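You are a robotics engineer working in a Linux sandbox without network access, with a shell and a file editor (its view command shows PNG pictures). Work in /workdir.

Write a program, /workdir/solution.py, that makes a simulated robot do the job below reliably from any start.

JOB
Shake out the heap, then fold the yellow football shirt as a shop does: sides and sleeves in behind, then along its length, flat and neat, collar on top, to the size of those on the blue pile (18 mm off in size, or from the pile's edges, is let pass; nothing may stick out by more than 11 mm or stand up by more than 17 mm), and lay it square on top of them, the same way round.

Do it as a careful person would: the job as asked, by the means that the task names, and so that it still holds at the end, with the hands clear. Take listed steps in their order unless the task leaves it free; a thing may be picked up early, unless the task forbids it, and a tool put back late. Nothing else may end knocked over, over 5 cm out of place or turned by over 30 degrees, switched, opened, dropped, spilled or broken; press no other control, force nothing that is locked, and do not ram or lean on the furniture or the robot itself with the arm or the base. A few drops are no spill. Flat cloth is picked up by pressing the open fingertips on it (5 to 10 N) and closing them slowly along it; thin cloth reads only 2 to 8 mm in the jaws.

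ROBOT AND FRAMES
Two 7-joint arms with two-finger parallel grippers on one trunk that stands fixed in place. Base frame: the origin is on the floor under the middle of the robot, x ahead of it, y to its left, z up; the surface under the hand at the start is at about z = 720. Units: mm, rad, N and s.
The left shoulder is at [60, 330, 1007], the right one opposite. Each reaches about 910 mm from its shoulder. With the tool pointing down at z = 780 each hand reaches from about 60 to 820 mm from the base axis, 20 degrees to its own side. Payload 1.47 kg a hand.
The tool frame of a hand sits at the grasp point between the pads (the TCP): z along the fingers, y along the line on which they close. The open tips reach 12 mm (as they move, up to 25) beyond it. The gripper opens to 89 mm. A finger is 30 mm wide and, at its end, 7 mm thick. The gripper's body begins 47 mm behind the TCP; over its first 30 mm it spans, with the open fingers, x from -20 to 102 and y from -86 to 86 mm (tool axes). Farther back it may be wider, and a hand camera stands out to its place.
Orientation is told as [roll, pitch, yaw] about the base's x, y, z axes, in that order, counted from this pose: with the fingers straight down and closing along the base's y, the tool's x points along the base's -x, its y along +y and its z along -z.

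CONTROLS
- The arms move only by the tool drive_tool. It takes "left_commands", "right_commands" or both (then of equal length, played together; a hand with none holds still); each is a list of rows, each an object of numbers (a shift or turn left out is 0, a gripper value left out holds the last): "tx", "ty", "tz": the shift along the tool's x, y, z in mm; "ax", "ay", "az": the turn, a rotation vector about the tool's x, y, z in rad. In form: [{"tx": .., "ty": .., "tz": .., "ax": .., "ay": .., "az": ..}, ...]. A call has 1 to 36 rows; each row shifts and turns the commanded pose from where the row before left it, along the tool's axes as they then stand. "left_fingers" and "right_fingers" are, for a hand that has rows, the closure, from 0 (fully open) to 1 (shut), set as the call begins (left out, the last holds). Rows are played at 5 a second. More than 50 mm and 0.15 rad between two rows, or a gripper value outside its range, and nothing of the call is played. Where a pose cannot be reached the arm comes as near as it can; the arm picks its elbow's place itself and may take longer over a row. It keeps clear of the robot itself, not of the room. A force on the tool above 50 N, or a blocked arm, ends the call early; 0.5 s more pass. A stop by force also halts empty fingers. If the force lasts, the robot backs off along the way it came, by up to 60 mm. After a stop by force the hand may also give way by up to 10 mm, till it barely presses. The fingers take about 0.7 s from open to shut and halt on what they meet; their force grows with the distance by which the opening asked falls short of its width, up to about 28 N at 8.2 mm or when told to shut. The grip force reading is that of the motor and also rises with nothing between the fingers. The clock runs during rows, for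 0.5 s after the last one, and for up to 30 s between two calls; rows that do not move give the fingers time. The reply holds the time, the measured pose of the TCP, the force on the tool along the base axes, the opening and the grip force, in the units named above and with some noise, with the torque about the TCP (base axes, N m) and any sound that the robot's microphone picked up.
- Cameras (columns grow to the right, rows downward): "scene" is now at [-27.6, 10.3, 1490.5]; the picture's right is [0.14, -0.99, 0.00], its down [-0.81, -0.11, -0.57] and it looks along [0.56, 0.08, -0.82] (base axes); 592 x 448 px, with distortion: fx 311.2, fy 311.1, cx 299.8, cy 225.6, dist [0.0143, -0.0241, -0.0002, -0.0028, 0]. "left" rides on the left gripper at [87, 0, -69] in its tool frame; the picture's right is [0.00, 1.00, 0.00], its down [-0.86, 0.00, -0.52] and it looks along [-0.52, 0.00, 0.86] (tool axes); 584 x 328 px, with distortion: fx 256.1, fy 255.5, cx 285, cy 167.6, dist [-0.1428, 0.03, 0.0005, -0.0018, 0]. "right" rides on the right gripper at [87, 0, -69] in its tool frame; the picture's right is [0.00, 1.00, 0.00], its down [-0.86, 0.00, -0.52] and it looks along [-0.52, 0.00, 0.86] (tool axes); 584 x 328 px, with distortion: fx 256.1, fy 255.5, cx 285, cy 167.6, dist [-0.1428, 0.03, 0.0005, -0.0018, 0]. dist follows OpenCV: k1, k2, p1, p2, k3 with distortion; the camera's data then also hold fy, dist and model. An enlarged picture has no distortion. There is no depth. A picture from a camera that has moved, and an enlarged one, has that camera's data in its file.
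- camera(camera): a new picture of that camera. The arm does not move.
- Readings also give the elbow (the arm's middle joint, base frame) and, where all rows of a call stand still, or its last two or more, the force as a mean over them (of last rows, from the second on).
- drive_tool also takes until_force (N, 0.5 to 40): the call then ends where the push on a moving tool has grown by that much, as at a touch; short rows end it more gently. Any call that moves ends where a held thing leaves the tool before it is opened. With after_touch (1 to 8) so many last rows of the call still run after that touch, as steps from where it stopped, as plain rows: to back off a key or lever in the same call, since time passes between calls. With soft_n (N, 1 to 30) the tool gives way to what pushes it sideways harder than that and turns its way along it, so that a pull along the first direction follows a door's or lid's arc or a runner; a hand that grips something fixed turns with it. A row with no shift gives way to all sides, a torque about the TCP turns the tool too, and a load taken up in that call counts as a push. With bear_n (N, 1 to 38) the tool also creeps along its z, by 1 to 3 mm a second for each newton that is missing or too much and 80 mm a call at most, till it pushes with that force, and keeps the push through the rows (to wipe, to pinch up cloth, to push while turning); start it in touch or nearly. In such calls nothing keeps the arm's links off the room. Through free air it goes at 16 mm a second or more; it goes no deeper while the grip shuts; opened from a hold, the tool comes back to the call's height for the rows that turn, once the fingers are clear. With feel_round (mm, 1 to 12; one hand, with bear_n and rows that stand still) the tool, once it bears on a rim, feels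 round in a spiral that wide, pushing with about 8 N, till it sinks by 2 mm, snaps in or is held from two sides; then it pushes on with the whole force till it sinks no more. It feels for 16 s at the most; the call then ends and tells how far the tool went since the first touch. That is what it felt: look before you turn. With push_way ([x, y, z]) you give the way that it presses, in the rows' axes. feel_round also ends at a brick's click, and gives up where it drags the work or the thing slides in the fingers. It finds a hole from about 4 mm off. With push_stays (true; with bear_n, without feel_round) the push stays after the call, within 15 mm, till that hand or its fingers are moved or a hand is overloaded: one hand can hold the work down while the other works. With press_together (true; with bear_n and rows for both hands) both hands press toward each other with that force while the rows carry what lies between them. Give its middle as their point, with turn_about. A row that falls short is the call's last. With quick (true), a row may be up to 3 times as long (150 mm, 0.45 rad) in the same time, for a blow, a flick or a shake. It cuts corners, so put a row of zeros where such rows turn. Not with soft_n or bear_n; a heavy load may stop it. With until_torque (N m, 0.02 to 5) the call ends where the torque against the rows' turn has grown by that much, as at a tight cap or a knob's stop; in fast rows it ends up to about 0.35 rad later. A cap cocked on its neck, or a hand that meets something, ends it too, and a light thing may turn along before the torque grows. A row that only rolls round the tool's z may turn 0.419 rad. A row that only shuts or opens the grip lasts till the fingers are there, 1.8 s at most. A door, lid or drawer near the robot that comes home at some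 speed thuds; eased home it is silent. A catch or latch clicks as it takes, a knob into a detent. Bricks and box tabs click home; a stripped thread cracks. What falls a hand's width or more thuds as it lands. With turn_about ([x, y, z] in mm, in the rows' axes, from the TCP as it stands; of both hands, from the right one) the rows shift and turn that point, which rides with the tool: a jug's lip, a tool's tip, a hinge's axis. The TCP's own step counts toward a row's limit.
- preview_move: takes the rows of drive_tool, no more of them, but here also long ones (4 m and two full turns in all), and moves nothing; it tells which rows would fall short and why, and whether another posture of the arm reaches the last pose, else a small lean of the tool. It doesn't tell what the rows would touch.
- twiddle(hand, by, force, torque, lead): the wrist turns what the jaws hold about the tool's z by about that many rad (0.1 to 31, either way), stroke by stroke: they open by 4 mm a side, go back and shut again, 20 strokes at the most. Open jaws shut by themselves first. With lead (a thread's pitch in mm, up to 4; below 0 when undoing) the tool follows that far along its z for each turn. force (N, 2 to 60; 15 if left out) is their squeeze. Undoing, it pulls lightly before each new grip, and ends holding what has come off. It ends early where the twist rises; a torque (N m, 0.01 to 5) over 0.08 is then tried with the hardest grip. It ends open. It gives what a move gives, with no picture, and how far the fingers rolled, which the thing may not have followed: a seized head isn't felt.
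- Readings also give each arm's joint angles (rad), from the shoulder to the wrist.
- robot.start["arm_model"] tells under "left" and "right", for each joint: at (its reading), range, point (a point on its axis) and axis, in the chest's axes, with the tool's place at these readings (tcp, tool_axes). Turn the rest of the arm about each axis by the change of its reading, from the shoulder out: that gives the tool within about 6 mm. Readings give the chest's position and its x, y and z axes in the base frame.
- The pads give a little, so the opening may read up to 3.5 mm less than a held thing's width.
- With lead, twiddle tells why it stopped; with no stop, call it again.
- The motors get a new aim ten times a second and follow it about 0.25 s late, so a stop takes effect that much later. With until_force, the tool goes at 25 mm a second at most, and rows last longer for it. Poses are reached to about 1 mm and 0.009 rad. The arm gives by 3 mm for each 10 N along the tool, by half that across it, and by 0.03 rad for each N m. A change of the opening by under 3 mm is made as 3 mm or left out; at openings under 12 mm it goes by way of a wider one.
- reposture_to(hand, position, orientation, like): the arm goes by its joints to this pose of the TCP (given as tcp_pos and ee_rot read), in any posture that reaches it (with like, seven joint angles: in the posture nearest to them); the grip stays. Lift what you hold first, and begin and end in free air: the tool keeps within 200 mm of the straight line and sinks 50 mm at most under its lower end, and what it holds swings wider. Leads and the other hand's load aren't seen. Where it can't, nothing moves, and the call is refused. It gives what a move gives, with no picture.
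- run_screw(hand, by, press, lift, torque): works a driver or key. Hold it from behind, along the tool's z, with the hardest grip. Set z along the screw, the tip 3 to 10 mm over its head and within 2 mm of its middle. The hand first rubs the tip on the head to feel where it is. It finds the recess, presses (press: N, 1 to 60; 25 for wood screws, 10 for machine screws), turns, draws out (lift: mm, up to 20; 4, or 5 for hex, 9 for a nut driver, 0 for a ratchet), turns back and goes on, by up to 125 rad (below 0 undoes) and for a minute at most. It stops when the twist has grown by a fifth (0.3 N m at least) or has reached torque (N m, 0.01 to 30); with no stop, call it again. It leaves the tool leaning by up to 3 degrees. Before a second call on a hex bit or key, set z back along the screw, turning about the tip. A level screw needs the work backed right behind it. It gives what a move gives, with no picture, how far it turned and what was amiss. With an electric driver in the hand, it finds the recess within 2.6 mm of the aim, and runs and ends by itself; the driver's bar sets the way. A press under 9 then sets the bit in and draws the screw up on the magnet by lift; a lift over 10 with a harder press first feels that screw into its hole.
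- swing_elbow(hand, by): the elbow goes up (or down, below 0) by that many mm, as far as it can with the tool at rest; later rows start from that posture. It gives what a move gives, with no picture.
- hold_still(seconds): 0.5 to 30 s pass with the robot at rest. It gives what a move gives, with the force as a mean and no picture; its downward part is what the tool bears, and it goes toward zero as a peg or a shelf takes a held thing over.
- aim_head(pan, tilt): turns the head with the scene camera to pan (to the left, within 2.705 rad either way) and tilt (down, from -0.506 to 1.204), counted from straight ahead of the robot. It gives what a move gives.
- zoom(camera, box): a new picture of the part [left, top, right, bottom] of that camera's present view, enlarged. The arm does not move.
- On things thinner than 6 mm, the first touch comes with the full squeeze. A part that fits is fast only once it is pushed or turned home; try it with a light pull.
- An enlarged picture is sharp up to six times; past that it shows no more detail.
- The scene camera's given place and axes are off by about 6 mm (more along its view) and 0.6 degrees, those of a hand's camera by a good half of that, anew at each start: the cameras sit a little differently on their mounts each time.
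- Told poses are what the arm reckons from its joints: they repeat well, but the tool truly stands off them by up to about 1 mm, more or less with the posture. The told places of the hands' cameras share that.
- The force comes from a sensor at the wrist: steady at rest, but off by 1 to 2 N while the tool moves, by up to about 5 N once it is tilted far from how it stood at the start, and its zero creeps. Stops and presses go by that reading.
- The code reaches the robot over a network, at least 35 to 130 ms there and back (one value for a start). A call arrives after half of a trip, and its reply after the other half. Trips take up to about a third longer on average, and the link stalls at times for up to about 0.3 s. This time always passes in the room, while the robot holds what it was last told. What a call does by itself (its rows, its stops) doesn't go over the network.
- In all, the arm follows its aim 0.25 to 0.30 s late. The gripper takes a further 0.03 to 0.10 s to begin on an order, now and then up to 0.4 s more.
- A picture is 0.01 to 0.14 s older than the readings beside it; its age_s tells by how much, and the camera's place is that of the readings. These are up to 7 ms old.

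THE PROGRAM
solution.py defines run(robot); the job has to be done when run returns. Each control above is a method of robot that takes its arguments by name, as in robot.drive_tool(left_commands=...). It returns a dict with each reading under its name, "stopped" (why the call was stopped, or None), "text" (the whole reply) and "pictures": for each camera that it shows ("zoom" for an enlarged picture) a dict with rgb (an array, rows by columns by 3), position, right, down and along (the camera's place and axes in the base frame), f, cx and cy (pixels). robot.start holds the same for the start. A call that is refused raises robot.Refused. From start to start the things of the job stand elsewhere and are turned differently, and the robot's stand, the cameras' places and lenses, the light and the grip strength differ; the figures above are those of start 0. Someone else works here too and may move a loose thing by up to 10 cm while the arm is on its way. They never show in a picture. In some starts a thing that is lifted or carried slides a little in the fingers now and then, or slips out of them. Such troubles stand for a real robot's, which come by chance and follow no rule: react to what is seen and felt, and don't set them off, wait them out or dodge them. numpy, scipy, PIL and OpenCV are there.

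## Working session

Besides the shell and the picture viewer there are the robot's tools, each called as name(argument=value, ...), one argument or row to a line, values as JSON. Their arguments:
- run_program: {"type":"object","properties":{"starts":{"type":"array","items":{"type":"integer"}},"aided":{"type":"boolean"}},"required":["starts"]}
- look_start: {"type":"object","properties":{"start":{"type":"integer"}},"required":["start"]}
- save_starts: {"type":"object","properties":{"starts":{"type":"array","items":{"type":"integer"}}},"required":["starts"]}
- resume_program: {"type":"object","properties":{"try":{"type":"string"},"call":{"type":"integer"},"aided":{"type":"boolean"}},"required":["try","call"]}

Start 0 reads:
time: 0.0
left_tcp_pos: [418.8, 197.3, 1047.4]
left_ee_rot: [0.0, 0.0, 0.001]
left_ft_force: [0.0, 0.0, 0.0]
left_torque: [0.0, 0.0, 0.0]
left_opening: 88.8
left_gripper_force: 0.1
left_joint angles: [0.672, -0.342, -0.271, 2.14, -0.091, 1.332, -2.702]
left_elbow: [28.9, 372.2, 1300.0]
right_tcp_pos: [447.1, -119.6, 1028.0]
right_ee_rot: [0.001, 0.0, 0.0]
right_ft_force: [0.0, 0.0, 0.0]
right_torque: [0.0, 0.0, 0.0]
right_opening: 88.8
right_gripper_force: 0.1
right_joint angles: [0.7, -0.131, -0.188, 2.007, -0.026, 1.264, -2.621]
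right_elbow: [75.9, -329.0, 1304.2]
chest position: [-0.0, 0.0, 1007.0]
chest axes: [[1.0, -0.0002, 0.0], [0.0002, 1.0, 0.0], [0.0, 0.0, 1.0]]
head pan, tilt: [0.138, 0.965]
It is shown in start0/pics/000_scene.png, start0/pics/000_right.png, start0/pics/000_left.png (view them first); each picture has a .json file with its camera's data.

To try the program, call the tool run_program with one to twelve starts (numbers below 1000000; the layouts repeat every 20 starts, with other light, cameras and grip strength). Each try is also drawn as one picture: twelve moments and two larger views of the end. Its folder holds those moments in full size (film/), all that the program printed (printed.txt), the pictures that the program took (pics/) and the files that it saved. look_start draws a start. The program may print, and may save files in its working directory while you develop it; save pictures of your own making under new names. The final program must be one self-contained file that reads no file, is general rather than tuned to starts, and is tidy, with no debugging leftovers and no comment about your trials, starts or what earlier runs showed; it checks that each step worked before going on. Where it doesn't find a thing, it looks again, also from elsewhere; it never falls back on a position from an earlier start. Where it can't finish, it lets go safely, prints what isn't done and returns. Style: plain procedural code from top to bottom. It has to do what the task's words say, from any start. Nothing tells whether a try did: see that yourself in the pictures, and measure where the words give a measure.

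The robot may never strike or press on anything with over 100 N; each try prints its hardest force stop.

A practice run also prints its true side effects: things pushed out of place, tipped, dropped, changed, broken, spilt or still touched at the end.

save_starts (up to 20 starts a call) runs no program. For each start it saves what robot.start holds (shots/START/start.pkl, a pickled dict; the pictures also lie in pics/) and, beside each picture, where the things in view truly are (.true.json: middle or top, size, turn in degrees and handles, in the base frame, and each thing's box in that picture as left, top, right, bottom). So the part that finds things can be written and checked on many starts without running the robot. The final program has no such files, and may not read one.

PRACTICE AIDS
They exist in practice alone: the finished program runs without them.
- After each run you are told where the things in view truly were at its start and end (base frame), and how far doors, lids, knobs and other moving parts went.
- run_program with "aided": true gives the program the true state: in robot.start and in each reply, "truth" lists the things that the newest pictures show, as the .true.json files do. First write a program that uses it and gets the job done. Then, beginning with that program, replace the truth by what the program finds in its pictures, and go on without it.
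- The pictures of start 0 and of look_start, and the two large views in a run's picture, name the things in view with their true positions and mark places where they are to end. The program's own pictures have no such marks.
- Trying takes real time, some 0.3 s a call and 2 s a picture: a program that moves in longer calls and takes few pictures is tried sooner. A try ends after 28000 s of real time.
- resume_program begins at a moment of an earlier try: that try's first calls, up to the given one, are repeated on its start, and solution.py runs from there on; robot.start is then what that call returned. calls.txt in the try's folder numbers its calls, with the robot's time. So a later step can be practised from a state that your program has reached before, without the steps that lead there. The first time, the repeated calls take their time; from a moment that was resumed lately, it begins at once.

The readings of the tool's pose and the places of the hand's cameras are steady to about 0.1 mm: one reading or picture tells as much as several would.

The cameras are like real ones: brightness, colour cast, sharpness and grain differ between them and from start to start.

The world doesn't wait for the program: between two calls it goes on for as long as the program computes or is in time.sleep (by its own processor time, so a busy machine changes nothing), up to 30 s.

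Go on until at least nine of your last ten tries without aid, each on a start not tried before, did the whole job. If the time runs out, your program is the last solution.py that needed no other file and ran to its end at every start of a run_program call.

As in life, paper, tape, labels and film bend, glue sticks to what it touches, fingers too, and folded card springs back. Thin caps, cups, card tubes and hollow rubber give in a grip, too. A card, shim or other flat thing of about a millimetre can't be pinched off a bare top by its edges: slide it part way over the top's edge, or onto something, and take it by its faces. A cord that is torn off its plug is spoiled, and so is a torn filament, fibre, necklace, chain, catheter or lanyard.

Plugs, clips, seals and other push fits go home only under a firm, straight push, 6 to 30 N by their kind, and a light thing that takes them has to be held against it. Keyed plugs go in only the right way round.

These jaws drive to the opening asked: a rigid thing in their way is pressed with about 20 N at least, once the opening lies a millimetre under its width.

```bash
cd /workdir; ls -laR . | head -50; cat start0/pics/*.json; nproc; free -g; python3 -V
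```

```text
.:
total 16
drwxr-xr-x  4 agent agent 4096 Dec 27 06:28 .
drwxr-xr-x 22 root  root  4096 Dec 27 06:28 ..
drwxr-xr-x  2 agent agent 4096 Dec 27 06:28 pics
drwxr-xr-x  3 agent agent 4096 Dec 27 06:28 start0

./pics:
total 8
drwxr-xr-x 2 agent agent 4096 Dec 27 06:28 .
drwxr-xr-x 4 agent agent 4096 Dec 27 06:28 ..

./start0:
total 12
drwxr-xr-x 3 agent agent 4096 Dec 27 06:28 .
drwxr-xr-x 4 agent agent 4096 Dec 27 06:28 ..
drwxr-xr-x 2 agent agent 4096 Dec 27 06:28 pics

./start0/pics:
total 892
drwxr-xr-x 2 agent agent   4096 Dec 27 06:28 .
drwxr-xr-x 3 agent agent   4096 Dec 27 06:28 ..
-rw-r--r-- 1 agent agent    271 Jan  1  1970 000_left.json
-rw-r--r-- 1 agent agent 279502 Jan  1  1970 000_left.png
-rw-r--r-- 1 agent agent    273 Jan  1  1970 000_right.json
-rw-r--r-- 1 agent agent 229787 Jan  1  1970 000_right.png
-rw-r--r-- 1 agent agent    273 Jan  1  1970 000_scene.json
-rw-r--r-- 1 agent agent 372816 Jan  1  1970 000_scene.png
{"position": [332.6, 197.1, 1116.8], "right": [-0.001, 1.0, -0.0009], "down": [0.8564, 0.0013, 0.5163], "along": [0.5163, -0.0002, -0.8564], "f": 256.1, "cx": 285.0, "cy": 167.6, "fy": 255.5, "dist": [-0.1428, 0.03, 0.0005, -0.0018, 0], "model": "radial", "age_s": 0.048}{"position": [360.6, -119.2, 1097.2], "right": [0.0006, 1.0, -0.0001], "down": [0.8561, -0.0004, 0.5169], "along": [0.5169, -0.0003, -0.8561], "f": 256.1, "cx": 285.0, "cy": 167.6, "fy": 255.5, "dist": [-0.1428, 0.03, 0.0005, -0.0018, 0], "model": "radial", "age_s": 0.046}{"position": [-27.6, 10.3, 1490.5], "right": [0.137, -0.9906, 0.0], "down": [-0.814, -0.1126, -0.5699], "along": [0.5645, 0.0781, -0.8217], "f": 311.2, "cx": 299.8, "cy": 225.6, "fy": 311.1, "dist": [0.0143, -0.0241, -0.0002, -0.0028, 0], "model": "radial", "age_s": 0.023}2
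               total        used        free      shared  buff/cache   available
Mem:               3           0           3           0           0           3
Swap:              0           0           0
Python 3.13.15
```

View /workdir/start0/pics/000_scene.png

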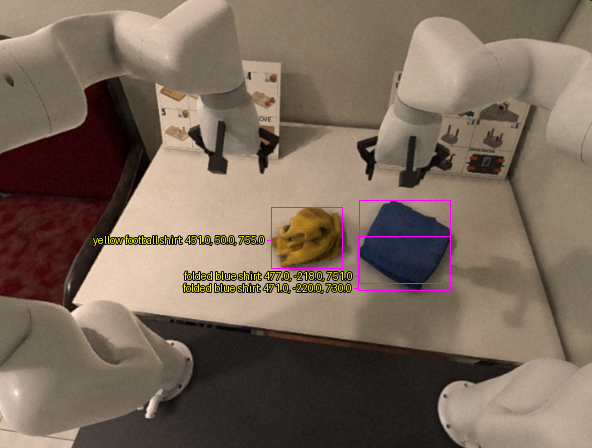

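View /workdir/start0/pics/000_right.png

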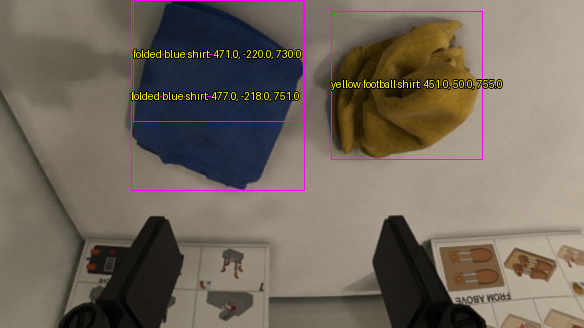

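View /workdir/start0/pics/000_left.png

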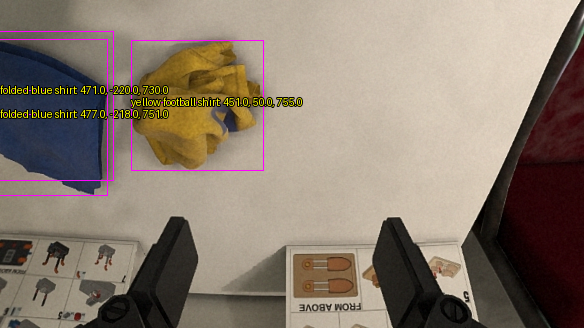

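save_starts(
  starts=[0,1,2,3,4,5,6,7,8,9,10,11,12,13,14,15,16,17,18,19],
)

```text
shots/0: start.pkl, pics/000_scene.true.json, pics/000_right.true.json, pics/000_left.true.json
shots/1: start.pkl, pics/000_scene.true.json, pics/000_right.true.json, pics/000_left.true.json
shots/2: start.pkl, pics/000_scene.true.json, pics/000_right.true.json, pics/000_left.true.json
shots/3: start.pkl, pics/000_scene.true.json, pics/000_right.true.json, pics/000_left.true.json
shots/4: start.pkl, pics/000_scene.true.json, pics/000_right.true.json, pics/000_left.true.json
shots/5: start.pkl, pics/000_scene.true.json, pics/000_right.true.json, pics/000_left.true.json
shots/6: start.pkl, pics/000_scene.true.json, pics/000_right.true.json, pics/000_left.true.json
shots/7: start.pkl, pics/000_scene.true.json, pics/000_right.true.json, pics/000_left.true.json
shots/8: start.pkl, pics/000_scene.true.json, pics/000_right.true.json, pics/000_left.true.json
shots/9: start.pkl, pics/000_scene.true.json, pics/000_right.true.json, pics/000_left.true.json
shots/10: start.pkl, pics/000_scene.true.json, pics/000_right.true.json, pics/000_left.true.json
shots/11: start.pkl, pics/000_scene.true.json, pics/000_right.true.json, pics/000_left.true.json
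shots/12: start.pkl, pics/000_scene.true.json, pics/000_right.true.json, pics/000_left.true.json
shots/13: start.pkl, pics/000_scene.true.json, pics/000_right.true.json, pics/000_left.true.json
shots/14: start.pkl, pics/000_scene.true.json, pics/000_right.true.json, pics/000_left.true.json
shots/15: start.pkl, pics/000_scene.true.json, pics/000_right.true.json, pics/000_left.true.json
shots/16: start.pkl, pics/000_scene.true.json, pics/000_right.true.json, pics/000_left.true.json
shots/17: start.pkl, pics/000_scene.true.json, pics/000_right.true.json, pics/000_left.true.json
shots/18: start.pkl, pics/000_scene.true.json, pics/000_right.true.json, pics/000_left.true.json
shots/19: start.pkl, pics/000_scene.true.json, pics/000_right.true.json, pics/000_left.true.json
```

look_start(
  start=1,
)

```text
time: 0.0
left_tcp_pos: [390.2, 248.5, 1078.9]
left_ee_rot: [0.0, 0.0, 0.0]
left_ft_force: [0.0, 0.0, 0.0]
left_torque: [0.0, 0.0, 0.0]
left_opening: 88.8
left_gripper_force: 0.1
left_joint angles: [0.609, -0.492, -0.281, 2.164, -0.131, 1.454, -2.765]
left_elbow: [-8.8, 396.0, 1289.0]
right_tcp_pos: [435.6, -156.8, 1067.4]
right_ee_rot: [0.0, -0.002, -0.002]
right_ft_force: [0.0, 0.0, 0.0]
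right_torque: [0.0, 0.0, 0.0]
right_opening: 88.8
right_gripper_force: 0.1
right_joint angles: [1.496, -0.387, -0.881, 1.979, -0.3, 1.422, -2.443]
right_elbow: [94.0, -413.1, 1291.0]
chest position: [-0.0, 0.1, 1007.1]
chest axes: [[1.0, -0.0002, 0.0], [0.0002, 1.0, 0.0], [0.0, 0.0, 1.0]]
head pan, tilt: [0.061, 0.969]
pictures: runs/002_start1/pics/000_scene.png, runs/002_start1/pics/000_right.png, runs/002_start1/pics/000_left.png
```

```bash
cd /workdir; cat shots/0/pics/000_scene.true.json; echo; python3 -c "
import pickle
d=pickle.load(open('shots/0/start.pkl','rb'))
for k,v in d.items():
    if k=='pictures':
        for c,p in v.items(): print(c,{a:(b.shape if a=='rgb' else b) for a,b in p.items()})
    else: print(k,v)
"; pip list 2>/dev/null; which gcc g++ cc clang
```

```text
{"time_s": 0.0, "things": [{"name": "yellow football shirt", "centre": [451.0, 50.0, 755.0], "corners": [[560.0, -18.0, 724.0], [480.0, 150.0, 726.0], [353.0, 116.0, 730.0], [413.0, -35.0, 730.0]], "top_z": 848.0, "own_corners": [[532.0, 45.0, 722.0], [456.0, 27.0, 721.0], [434.0, 148.0, 721.0], [512.0, -23.0, 723.0]], "lies_open": 0.17, "neck": [360.0, 103.0, 721.0], "box": [271, 207, 342, 268]}, {"name": "folded blue shirt", "centre": [477.0, -218.0, 751.0], "size": [215.0, 244.0, 21.0], "yaw": -115.0, "tilt": 0, "foot_top_z": [741.0, 761.0], "box": [359, 200, 450, 283]}, {"name": "folded blue shirt", "centre": [471.0, -220.0, 730.0], "size": [215.0, 244.0, 21.0], "yaw": -118.0, "tilt": 0, "foot_top_z": [718.0, 742.0], "box": [358, 236, 450, 290]}]}
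stopped None
text time: 0.0
left_tcp_pos: [418.8, 197.3, 1047.4]
left_ee_rot: [0.0, 0.0, 0.001]
left_ft_force: [0.0, 0.0, 0.0]
left_torque: [0.0, 0.0, 0.0]
left_opening: 88.8
left_gripper_force: 0.1
left_joint angles: [0.672, -0.342, -0.271, 2.14, -0.091, 1.332, -2.702]
left_elbow: [28.9, 372.2, 1300.0]
right_tcp_pos: [447.1, -119.6, 1028.0]
right_ee_rot: [0.001, 0.0, 0.0]
right_ft_force: [0.0, 0.0, 0.0]
right_torque: [0.0, 0.0, 0.0]
right_opening: 88.8
right_gripper_force: 0.1
right_joint angles: [0.7, -0.131, -0.188, 2.007, -0.026, 1.264, -2.621]
right_elbow: [75.9, -329.0, 1304.2]
chest position: [-0.0, 0.0, 1007.0]
chest axes: [[1.0, -0.0002, 0.0], [0.0002, 1.0, 0.0], [0.0, 0.0, 1.0]]
head pan, tilt: [0.138, 0.965]
time 0.0
left_tcp_pos [418.8, 197.3, 1047.4]
left_ee_rot [0.0, 0.0, 0.001]
left_ft_force [0.0, 0.0, 0.0]
left_torque [0.0, 0.0, 0.0]
left_opening 88.8
left_gripper_force 0.1
left_joint angles [0.672, -0.342, -0.271, 2.14, -0.091, 1.332, -2.702]
left_elbow [28.9, 372.2, 1300.0]
right_tcp_pos [447.1, -119.6, 1028.0]
right_ee_rot [0.001, 0.0, 0.0]
right_ft_force [0.0, 0.0, 0.0]
right_torque [0.0, 0.0, 0.0]
right_opening 88.8
right_gripper_force 0.1
right_joint angles [0.7, -0.131, -0.188, 2.007, -0.026, 1.264, -2.621]
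right_elbow [75.9, -329.0, 1304.2]
chest position [-0.0, 0.0, 1007.0]
chest axes [[1.0, -0.0002, 0.0], [0.0002, 1.0, 0.0], [0.0, 0.0, 1.0]]
head pan, tilt [0.138, 0.965]
scene {'position': array([ -27.6,   10.3, 1490.5]), 'right': array([ 0.137 , -0.9906,  0.    ]), 'down': array([-0.814 , -0.1126, -0.5699]), 'along': array([ 0.5645,  0.0781, -0.8217]), 'f': 311.2, 'cx': 299.8, 'cy': 225.6, 'fy': 311.1, 'dist': array([ 0.0143, -0.0241, -0.0002, -0.0028,  0.    ]), 'model': 'radial', 'age_s': 0.023, 'rgb': (448, 592, 3)}
right {'position': array([ 360.6, -119.2, 1097.2]), 'right': array([ 6.e-04,  1.e+00, -1.e-04]), 'down': array([ 8.561e-01, -4.000e-04,  5.169e-01]), 'along': array([ 5.169e-01, -3.000e-04, -8.561e-01]), 'f': 256.1, 'cx': 285.0, 'cy': 167.6, 'fy': 255.5, 'dist': array([-0.1428,  0.03  ,  0.0005, -0.0018,  0.    ]), 'model': 'radial', 'age_s': 0.046, 'rgb': (328, 584, 3)}
left {'position': array([ 332.6,  197.1, 1116.8]), 'right': array([-1.e-03,  1.e+00, -9.e-04]), 'down': array([0.8564, 0.0013, 0.5163]), 'along': array([ 5.163e-01, -2.000e-04, -8.564e-01]), 'f': 256.1, 'cx': 285.0, 'cy': 167.6, 'fy': 255.5, 'dist': array([-0.1428,  0.03  ,  0.0005, -0.0018,  0.    ]), 'model': 'radial', 'age_s': 0.048, 'rgb': (328, 584, 3)}
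arm_model {'left': {'at': [0.67125, -0.34139, -0.26965, 2.14047, -0.09111, 1.33221, -2.70247], 'range': [[-3.05433, 3.05433], [-2.02458, 2.05949], [-3.05433, 3.05433], [-0.05236, 3.15905], [-3.05433, 3.05433], [-1.65806, 3.10669], [-3.05433, 3.05433]], 'point': [[60.0, 330.0, 0.0], [60.0, 330.0, 0.0], [-16.8, 391.0, 276.1], [29.2, 372.3, 293.0], [350.1, 229.8, 287.0], [350.1, 229.8, 287.0], [418.9, 197.5, 190.0]], 'axis': [[0.0, 0.0, -1.0], [0.622, 0.783, 0.0], [0.2622, -0.2082, -0.9423], [0.4029, 0.9109, -0.0892], [-0.8798, 0.4123, 0.2364], [0.4242, 0.9056, -0.0008], [0.0004, 0.0007, 1.0]], 'slides': [False, False, False, False, False, False, False], 'tcp': [418.8, 197.4, 40.2], 'tool_axes': [[-1.0, -0.0011, 0.0004], [-0.0011, 1.0, -0.0007], [-0.0004, -0.0007, -1.0]]}, 'right': {'at': [0.69935, -0.13073, -0.18937, 2.00643, -0.02566, 1.26362, -2.62218], 'range': [[-3.05433, 3.05433], [-2.02458, 2.05949], [-3.05433, 3.05433], [-0.05236, 3.15905], [-3.05433, 3.05433], [-1.65806, 3.10669], [-3.05433, 3.05433]], 'point': [[60.0, -330.0, 0.0], [60.0, -330.0, 0.0], [30.8, -354.6, 290.5], [76.2, -329.3, 297.2], [381.0, -157.3, 267.6], [381.0, -157.3, 267.6], [447.0, -119.6, 170.6]], 'axis': [[0.0, 0.0, 1.0], [-0.6437, 0.7653, 0.0], [-0.0998, -0.084, 0.9915], [-0.4894, 0.8717, 0.0246], [0.8276, 0.4731, -0.3022], [-0.4962, 0.8682, 0.0001], [0.0001, 0.0002, -1.0]], 'slides': [False, False, False, False, False, False, False], 'tcp': [447.0, -119.6, 20.8], 'tool_axes': [[-1.0, 0.0002, -0.0001], [0.0002, 1.0, 0.0002], [0.0001, 0.0002, -1.0]]}}which: no gcc in (/usr/local/sbin:/usr/local/bin:/usr/sbin:/usr/bin:/sbin:/bin)
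which: no g++ in (/usr/local/sbin:/usr/local/bin:/usr/sbin:/usr/bin:/sbin:/bin)
which: no cc in (/usr/local/sbin:/usr/local/bin:/usr/sbin:/usr/bin:/sbin:/bin)
which: no clang in (/usr/local/sbin:/usr/local/bin:/usr/sbin:/usr/bin:/sbin:/bin)
```

```bash
cd /workdir; python3 -c "
from PIL import Image
import json
for part in range(2):
    W=Image.new('RGB',(592*3,448*4))
    for i in range(12):
        s=part*12+i
        if s>19: break
        W.paste(Image.open(f'shots/{s}/pics/000_scene.png'),((i%3)*592,(i//3)*448))
    W.save(f'/tmp/all{part}.png')
for s in range(20):
    t=json.load(open(f'shots/{s}/pics/000_scene.true.json'))
    print(s,t)
"
```

```text
0 {'time_s': 0.0, 'things': [{'name': 'yellow football shirt', 'centre': [451.0, 50.0, 755.0], 'corners': [[560.0, -18.0, 724.0], [480.0, 150.0, 726.0], [353.0, 116.0, 730.0], [413.0, -35.0, 730.0]], 'top_z': 848.0, 'own_corners': [[532.0, 45.0, 722.0], [456.0, 27.0, 721.0], [434.0, 148.0, 721.0], [512.0, -23.0, 723.0]], 'lies_open': 0.17, 'neck': [360.0, 103.0, 721.0], 'box': [271, 207, 342, 268]}, {'name': 'folded blue shirt', 'centre': [477.0, -218.0, 751.0], 'size': [215.0, 244.0, 21.0], 'yaw': -115.0, 'tilt': 0, 'foot_top_z': [741.0, 761.0], 'box': [359, 200, 450, 283]}, {'name': 'folded blue shirt', 'centre': [471.0, -220.0, 730.0], 'size': [215.0, 244.0, 21.0], 'yaw': -118.0, 'tilt': 0, 'foot_top_z': [718.0, 742.0], 'box': [358, 236, 450, 290]}]}
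1 {'time_s': 0.0, 'things': [{'name': 'yellow football shirt', 'centre': [451.0, 50.0, 755.0], 'corners': [[560.0, -18.0, 724.0], [480.0, 150.0, 726.0], [353.0, 116.0, 730.0], [413.0, -35.0, 730.0]], 'top_z': 848.0, 'own_corners': [[532.0, 45.0, 722.0], [456.0, 27.0, 721.0], [434.0, 148.0, 721.0], [512.0, -23.0, 723.0]], 'lies_open': 0.17, 'neck': [360.0, 103.0, 721.0], 'box': [258, 208, 324, 265]}, {'name': 'folded blue shirt', 'centre': [509.0, -215.0, 751.0], 'size': [215.0, 244.0, 21.0], 'yaw': -93.0, 'tilt': 0, 'foot_top_z': [741.0, 761.0], 'box': [346, 195, 412, 257]}, {'name': 'folded blue shirt', 'centre': [506.0, -226.0, 730.0], 'size': [215.0, 244.0, 21.0], 'yaw': -95.0, 'tilt': 0, 'foot_top_z': [718.0, 742.0], 'box': [348, 239, 411, 263]}]}
2 {'time_s': 0.0, 'things': [{'name': 'yellow football shirt', 'centre': [451.0, 50.0, 755.0], 'corners': [[560.0, -18.0, 724.0], [480.0, 150.0, 726.0], [353.0, 116.0, 730.0], [413.0, -35.0, 730.0]], 'top_z': 848.0, 'own_corners': [[532.0, 45.0, 722.0], [456.0, 27.0, 721.0], [434.0, 148.0, 721.0], [512.0, -23.0, 723.0]], 'lies_open': 0.17, 'neck': [360.0, 103.0, 721.0], 'box': [294, 196, 358, 248]}, {'name': 'folded blue shirt', 'centre': [458.0, -218.0, 751.0], 'size': [215.0, 244.0, 21.0], 'yaw': -99.0, 'tilt': 0, 'foot_top_z': [741.0, 761.0], 'box': [377, 202, 453, 278]}, {'name': 'folded blue shirt', 'centre': [455.0, -232.0, 730.0], 'size': [215.0, 244.0, 21.0], 'yaw': -101.0, 'tilt': 0, 'foot_top_z': [718.0, 742.0], 'box': [376, 233, 453, 283]}]}
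3 {'time_s': 0.0, 'things': [{'name': 'yellow football shirt', 'centre': [469.0, 70.0, 755.0], 'corners': [[567.0, 4.0, 730.0], [507.0, 155.0, 730.0], [360.0, 137.0, 724.0], [440.0, -30.0, 726.0]], 'top_z': 848.0, 'own_corners': [[388.0, 74.0, 722.0], [464.0, 93.0, 721.0], [486.0, -28.0, 721.0], [408.0, 143.0, 723.0]], 'lies_open': 0.17, 'neck': [560.0, 17.0, 721.0], 'box': [270, 196, 338, 264]}, {'name': 'folded blue shirt', 'centre': [458.0, -282.0, 751.0], 'size': [215.0, 244.0, 21.0], 'yaw': -118.0, 'tilt': 0, 'foot_top_z': [741.0, 761.0], 'box': [376, 205, 464, 287]}, {'name': 'folded blue shirt', 'centre': [453.0, -283.0, 730.0], 'size': [215.0, 244.0, 21.0], 'yaw': -121.0, 'tilt': 0, 'foot_top_z': [718.0, 742.0], 'box': [375, 245, 463, 293]}]}
4 {'time_s': 0.0, 'things': [{'name': 'yellow football shirt', 'centre': [469.0, 70.0, 755.0], 'corners': [[567.0, 4.0, 730.0], [507.0, 155.0, 730.0], [360.0, 137.0, 724.0], [440.0, -30.0, 726.0]], 'top_z': 848.0, 'own_corners': [[388.0, 74.0, 722.0], [464.0, 93.0, 721.0], [486.0, -28.0, 721.0], [408.0, 143.0, 723.0]], 'lies_open': 0.17, 'neck': [560.0, 17.0, 721.0], 'box': [245, 195, 315, 266]}, {'name': 'folded blue shirt', 'centre': [462.0, -209.0, 751.0], 'size': [215.0, 244.0, 21.0], 'yaw': -65.0, 'tilt': 0, 'foot_top_z': [741.0, 761.0], 'box': [328, 197, 422, 273]}, {'name': 'folded blue shirt', 'centre': [464.0, -216.0, 730.0], 'size': [215.0, 244.0, 21.0], 'yaw': -68.0, 'tilt': 0, 'foot_top_z': [718.0, 742.0], 'box': [333, 229, 422, 277]}]}
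5 {'time_s': 0.0, 'things': [{'name': 'yellow football shirt', 'centre': [469.0, 70.0, 755.0], 'corners': [[567.0, 4.0, 730.0], [507.0, 155.0, 730.0], [360.0, 137.0, 724.0], [440.0, -30.0, 726.0]], 'top_z': 848.0, 'own_corners': [[388.0, 74.0, 722.0], [464.0, 93.0, 721.0], [486.0, -28.0, 721.0], [408.0, 143.0, 723.0]], 'lies_open': 0.17, 'neck': [560.0, 17.0, 721.0], 'box': [253, 201, 314, 263]}, {'name': 'folded blue shirt', 'centre': [530.0, -375.0, 751.0], 'size': [215.0, 244.0, 21.0], 'yaw': -88.0, 'tilt': 0, 'foot_top_z': [741.0, 761.0], 'box': [374, 189, 446, 244]}, {'name': 'folded blue shirt', 'centre': [528.0, -382.0, 730.0], 'size': [215.0, 244.0, 21.0], 'yaw': -91.0, 'tilt': 0, 'foot_top_z': [718.0, 742.0], 'box': [375, 203, 444, 249]}]}
6 {'time_s': 0.0, 'things': [{'name': 'yellow football shirt', 'centre': [469.0, 70.0, 755.0], 'corners': [[567.0, 4.0, 730.0], [507.0, 155.0, 730.0], [360.0, 137.0, 724.0], [440.0, -30.0, 726.0]], 'top_z': 848.0, 'own_corners': [[388.0, 74.0, 722.0], [464.0, 93.0, 721.0], [486.0, -28.0, 721.0], [408.0, 143.0, 723.0]], 'lies_open': 0.17, 'neck': [560.0, 17.0, 721.0], 'box': [260, 201, 327, 267]}, {'name': 'folded blue shirt', 'centre': [490.0, -333.0, 751.0], 'size': [215.0, 244.0, 21.0], 'yaw': -107.0, 'tilt': 0, 'foot_top_z': [741.0, 761.0], 'box': [385, 201, 459, 273]}, {'name': 'folded blue shirt', 'centre': [486.0, -342.0, 730.0], 'size': [215.0, 244.0, 21.0], 'yaw': -109.0, 'tilt': 0, 'foot_top_z': [718.0, 742.0], 'box': [384, 229, 459, 279]}]}
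7 {'time_s': 0.0, 'things': [{'name': 'yellow football shirt', 'centre': [469.0, 70.0, 755.0], 'corners': [[567.0, 4.0, 730.0], [507.0, 155.0, 730.0], [360.0, 137.0, 724.0], [440.0, -30.0, 726.0]], 'top_z': 848.0, 'own_corners': [[388.0, 74.0, 722.0], [464.0, 93.0, 721.0], [486.0, -28.0, 721.0], [408.0, 143.0, 723.0]], 'lies_open': 0.17, 'neck': [560.0, 17.0, 721.0], 'box': [290, 207, 360, 273]}, {'name': 'folded blue shirt', 'centre': [478.0, -322.0, 751.0], 'size': [215.0, 244.0, 21.0], 'yaw': -107.0, 'tilt': 0, 'foot_top_z': [741.0, 761.0], 'box': [418, 220, 503, 307]}, {'name': 'folded blue shirt', 'centre': [474.0, -330.0, 730.0], 'size': [215.0, 244.0, 21.0], 'yaw': -109.0, 'tilt': 0, 'foot_top_z': [718.0, 742.0], 'box': [415, 261, 502, 314]}]}
8 {'time_s': 0.0, 'things': [{'name': 'yellow football shirt', 'centre': [469.0, 70.0, 755.0], 'corners': [[567.0, 4.0, 730.0], [507.0, 155.0, 730.0], [360.0, 138.0, 724.0], [440.0, -30.0, 726.0]], 'top_z': 848.0, 'own_corners': [[388.0, 75.0, 722.0], [464.0, 93.0, 721.0], [486.0, -28.0, 721.0], [408.0, 143.0, 723.0]], 'lies_open': 0.17, 'neck': [560.0, 17.0, 721.0], 'box': [262, 200, 326, 262]}, {'name': 'folded blue shirt', 'centre': [549.0, -232.0, 751.0], 'size': [215.0, 244.0, 21.0], 'yaw': -80.0, 'tilt': 0, 'foot_top_z': [741.0, 761.0], 'box': [348, 192, 422, 248]}, {'name': 'folded blue shirt', 'centre': [551.0, -233.0, 730.0], 'size': [215.0, 244.0, 21.0], 'yaw': -83.0, 'tilt': 0, 'foot_top_z': [718.0, 742.0], 'box': [354, 216, 420, 253]}]}
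9 {'time_s': 0.0, 'things': [{'name': 'yellow football shirt', 'centre': [469.0, 70.0, 755.0], 'corners': [[567.0, 4.0, 730.0], [507.0, 155.0, 730.0], [360.0, 137.0, 724.0], [440.0, -30.0, 726.0]], 'top_z': 848.0, 'own_corners': [[388.0, 74.0, 722.0], [464.0, 93.0, 721.0], [486.0, -28.0, 721.0], [408.0, 143.0, 723.0]], 'lies_open': 0.17, 'neck': [560.0, 17.0, 721.0], 'box': [257, 200, 320, 264]}, {'name': 'folded blue shirt', 'centre': [602.0, -393.0, 751.0], 'size': [215.0, 244.0, 21.0], 'yaw': -86.0, 'tilt': 0, 'foot_top_z': [741.0, 761.0], 'box': [388, 178, 461, 233]}]}
10 {'time_s': 0.0, 'things': [{'name': 'yellow football shirt', 'centre': [469.0, 70.0, 755.0], 'corners': [[567.0, 4.0, 730.0], [507.0, 155.0, 730.0], [360.0, 138.0, 724.0], [440.0, -30.0, 726.0]], 'top_z': 848.0, 'own_corners': [[388.0, 75.0, 722.0], [464.0, 93.0, 721.0], [486.0, -28.0, 721.0], [408.0, 143.0, 723.0]], 'lies_open': 0.17, 'neck': [560.0, 17.0, 721.0], 'box': [256, 196, 326, 267]}, {'name': 'folded blue shirt', 'centre': [485.0, -308.0, 751.0], 'size': [215.0, 244.0, 21.0], 'yaw': -83.0, 'tilt': 0, 'foot_top_z': [741.0, 761.0], 'box': [377, 196, 465, 265]}, {'name': 'folded blue shirt', 'centre': [487.0, -311.0, 730.0], 'size': [215.0, 244.0, 21.0], 'yaw': -85.0, 'tilt': 0, 'foot_top_z': [718.0, 742.0], 'box': [380, 218, 464, 270]}]}
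11 {'time_s': 0.0, 'things': [{'name': 'yellow football shirt', 'centre': [451.0, 50.0, 755.0], 'corners': [[560.0, -18.0, 724.0], [480.0, 150.0, 726.0], [353.0, 116.0, 730.0], [413.0, -35.0, 730.0]], 'top_z': 848.0, 'own_corners': [[532.0, 45.0, 722.0], [456.0, 27.0, 721.0], [434.0, 148.0, 721.0], [512.0, -23.0, 723.0]], 'lies_open': 0.17, 'neck': [360.0, 103.0, 721.0], 'box': [287, 203, 350, 254]}, {'name': 'folded blue shirt', 'centre': [471.0, -205.0, 751.0], 'size': [215.0, 244.0, 21.0], 'yaw': -74.0, 'tilt': 0, 'foot_top_z': [741.0, 761.0], 'box': [364, 209, 441, 273]}, {'name': 'folded blue shirt', 'centre': [474.0, -206.0, 730.0], 'size': [215.0, 244.0, 21.0], 'yaw': -77.0, 'tilt': 0, 'foot_top_z': [718.0, 742.0], 'box': [367, 229, 440, 278]}]}
12 {'time_s': 0.0, 'things': [{'name': 'yellow football shirt', 'centre': [469.0, 70.0, 755.0], 'corners': [[567.0, 4.0, 730.0], [507.0, 155.0, 730.0], [360.0, 137.0, 724.0], [440.0, -30.0, 726.0]], 'top_z': 848.0, 'own_corners': [[388.0, 74.0, 722.0], [464.0, 93.0, 721.0], [486.0, -28.0, 721.0], [408.0, 143.0, 723.0]], 'lies_open': 0.17, 'neck': [560.0, 17.0, 721.0], 'box': [259, 190, 332, 263]}, {'name': 'folded blue shirt', 'centre': [566.0, -215.0, 751.0], 'size': [215.0, 244.0, 21.0], 'yaw': -89.0, 'tilt': 0, 'foot_top_z': [741.0, 761.0], 'box': [355, 174, 430, 238]}, {'name': 'folded blue shirt', 'centre': [564.0, -223.0, 730.0], 'size': [215.0, 244.0, 21.0], 'yaw': -92.0, 'tilt': 0, 'foot_top_z': [718.0, 742.0], 'box': [359, 211, 428, 244]}]}
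13 {'time_s': 0.0, 'things': [{'name': 'yellow football shirt', 'centre': [469.0, 70.0, 755.0], 'corners': [[567.0, 4.0, 730.0], [507.0, 155.0, 730.0], [360.0, 137.0, 724.0], [440.0, -30.0, 726.0]], 'top_z': 848.0, 'own_corners': [[388.0, 74.0, 722.0], [464.0, 93.0, 721.0], [486.0, -28.0, 721.0], [408.0, 143.0, 723.0]], 'lies_open': 0.17, 'neck': [560.0, 17.0, 721.0], 'box': [254, 200, 321, 268]}, {'name': 'leaflet', 'centre': [869.0, 410.0, 853.0], 'size': [420.0, 193.0, 265.0], 'yaw': -90.0, 'tilt': 0, 'foot_top_z': [720.0, 985.0], 'box': [141, 72, 262, 166]}, {'name': 'folded blue shirt', 'centre': [560.0, -340.0, 751.0], 'size': [215.0, 244.0, 21.0], 'yaw': -105.0, 'tilt': 0, 'foot_top_z': [741.0, 761.0], 'box': [382, 181, 451, 247]}]}
14 {'time_s': 0.0, 'things': [{'name': 'yellow football shirt', 'centre': [451.0, 50.0, 755.0], 'corners': [[560.0, -18.0, 724.0], [480.0, 150.0, 726.0], [353.0, 116.0, 730.0], [413.0, -35.0, 730.0]], 'top_z': 848.0, 'own_corners': [[532.0, 45.0, 722.0], [456.0, 27.0, 721.0], [434.0, 148.0, 721.0], [512.0, -23.0, 723.0]], 'lies_open': 0.17, 'neck': [360.0, 103.0, 721.0], 'box': [273, 203, 343, 262]}, {'name': 'folded blue shirt', 'centre': [484.0, -279.0, 751.0], 'size': [215.0, 244.0, 21.0], 'yaw': -64.0, 'tilt': 0, 'foot_top_z': [741.0, 761.0], 'box': [379, 203, 477, 279]}, {'name': 'folded blue shirt', 'centre': [487.0, -286.0, 730.0], 'size': [215.0, 244.0, 21.0], 'yaw': -66.0, 'tilt': 0, 'foot_top_z': [718.0, 742.0], 'box': [381, 226, 475, 282]}]}
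15 {'time_s': 0.0, 'things': [{'name': 'yellow football shirt', 'centre': [451.0, 50.0, 755.0], 'corners': [[560.0, -18.0, 724.0], [480.0, 150.0, 726.0], [353.0, 116.0, 730.0], [413.0, -35.0, 730.0]], 'top_z': 848.0, 'own_corners': [[532.0, 45.0, 722.0], [456.0, 27.0, 721.0], [434.0, 148.0, 721.0], [512.0, -23.0, 723.0]], 'lies_open': 0.17, 'neck': [360.0, 103.0, 721.0], 'box': [240, 202, 303, 260]}, {'name': 'folded blue shirt', 'centre': [446.0, -213.0, 751.0], 'size': [215.0, 244.0, 21.0], 'yaw': -91.0, 'tilt': 0, 'foot_top_z': [741.0, 761.0], 'box': [321, 195, 391, 257]}, {'name': 'folded blue shirt', 'centre': [444.0, -222.0, 730.0], 'size': [215.0, 244.0, 21.0], 'yaw': -93.0, 'tilt': 0, 'foot_top_z': [718.0, 742.0], 'box': [329, 246, 390, 261]}]}
16 {'time_s': 0.0, 'things': [{'name': 'yellow football shirt', 'centre': [469.0, 70.0, 755.0], 'corners': [[567.0, 4.0, 730.0], [507.0, 155.0, 730.0], [360.0, 137.0, 724.0], [440.0, -30.0, 726.0]], 'top_z': 848.0, 'own_corners': [[388.0, 74.0, 722.0], [464.0, 93.0, 721.0], [486.0, -28.0, 721.0], [408.0, 143.0, 723.0]], 'lies_open': 0.17, 'neck': [560.0, 17.0, 721.0], 'box': [305, 239, 375, 301]}, {'name': 'folded blue shirt', 'centre': [474.0, -233.0, 751.0], 'size': [215.0, 244.0, 21.0], 'yaw': -79.0, 'tilt': 0, 'foot_top_z': [741.0, 761.0], 'box': [401, 261, 485, 338]}, {'name': 'folded blue shirt', 'centre': [477.0, -235.0, 730.0], 'size': [215.0, 244.0, 21.0], 'yaw': -81.0, 'tilt': 0, 'foot_top_z': [718.0, 742.0], 'box': [404, 280, 482, 344]}]}
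17 {'time_s': 0.0, 'things': [{'name': 'yellow football shirt', 'centre': [451.0, 50.0, 755.0], 'corners': [[560.0, -18.0, 724.0], [480.0, 150.0, 726.0], [353.0, 116.0, 730.0], [413.0, -35.0, 730.0]], 'top_z': 848.0, 'own_corners': [[532.0, 45.0, 722.0], [456.0, 27.0, 721.0], [434.0, 148.0, 721.0], [512.0, -23.0, 723.0]], 'lies_open': 0.17, 'neck': [360.0, 103.0, 721.0], 'box': [282, 203, 356, 263]}, {'name': 'folded blue shirt', 'centre': [436.0, -213.0, 751.0], 'size': [215.0, 244.0, 21.0], 'yaw': -65.0, 'tilt': 0, 'foot_top_z': [741.0, 761.0], 'box': [371, 216, 473, 300]}, {'name': 'folded blue shirt', 'centre': [438.0, -221.0, 730.0], 'size': [215.0, 244.0, 21.0], 'yaw': -67.0, 'tilt': 0, 'foot_top_z': [718.0, 742.0], 'box': [373, 241, 471, 304]}]}
18 {'time_s': 0.0, 'things': [{'name': 'yellow football shirt', 'centre': [451.0, 50.0, 755.0], 'corners': [[560.0, -18.0, 724.0], [480.0, 150.0, 726.0], [353.0, 116.0, 730.0], [413.0, -35.0, 730.0]], 'top_z': 848.0, 'own_corners': [[532.0, 45.0, 722.0], [456.0, 27.0, 721.0], [434.0, 148.0, 721.0], [512.0, -23.0, 723.0]], 'lies_open': 0.17, 'neck': [360.0, 103.0, 721.0], 'box': [307, 202, 378, 258]}, {'name': 'folded blue shirt', 'centre': [454.0, -230.0, 751.0], 'size': [215.0, 244.0, 21.0], 'yaw': -95.0, 'tilt': 0, 'foot_top_z': [741.0, 761.0], 'box': [404, 215, 489, 305]}, {'name': 'folded blue shirt', 'centre': [451.0, -243.0, 730.0], 'size': [215.0, 244.0, 21.0], 'yaw': -98.0, 'tilt': 0, 'foot_top_z': [718.0, 742.0], 'box': [402, 255, 475, 311]}]}
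19 {'time_s': 0.0, 'things': [{'name': 'yellow football shirt', 'centre': [451.0, 50.0, 755.0], 'corners': [[560.0, -18.0, 724.0], [480.0, 150.0, 726.0], [353.0, 116.0, 730.0], [413.0, -35.0, 730.0]], 'top_z': 848.0, 'own_corners': [[532.0, 45.0, 722.0], [456.0, 27.0, 721.0], [434.0, 148.0, 721.0], [512.0, -23.0, 723.0]], 'lies_open': 0.17, 'neck': [360.0, 103.0, 721.0], 'box': [265, 209, 328, 263]}, {'name': 'folded blue shirt', 'centre': [548.0, -313.0, 751.0], 'size': [215.0, 244.0, 21.0], 'yaw': -95.0, 'tilt': 0, 'foot_top_z': [741.0, 761.0], 'box': [378, 188, 444, 248]}, {'name': 'folded blue shirt', 'centre': [545.0, -326.0, 730.0], 'size': [215.0, 244.0, 21.0], 'yaw': -98.0, 'tilt': 0, 'foot_top_z': [718.0, 742.0], 'box': [381, 224, 441, 253]}]}
```

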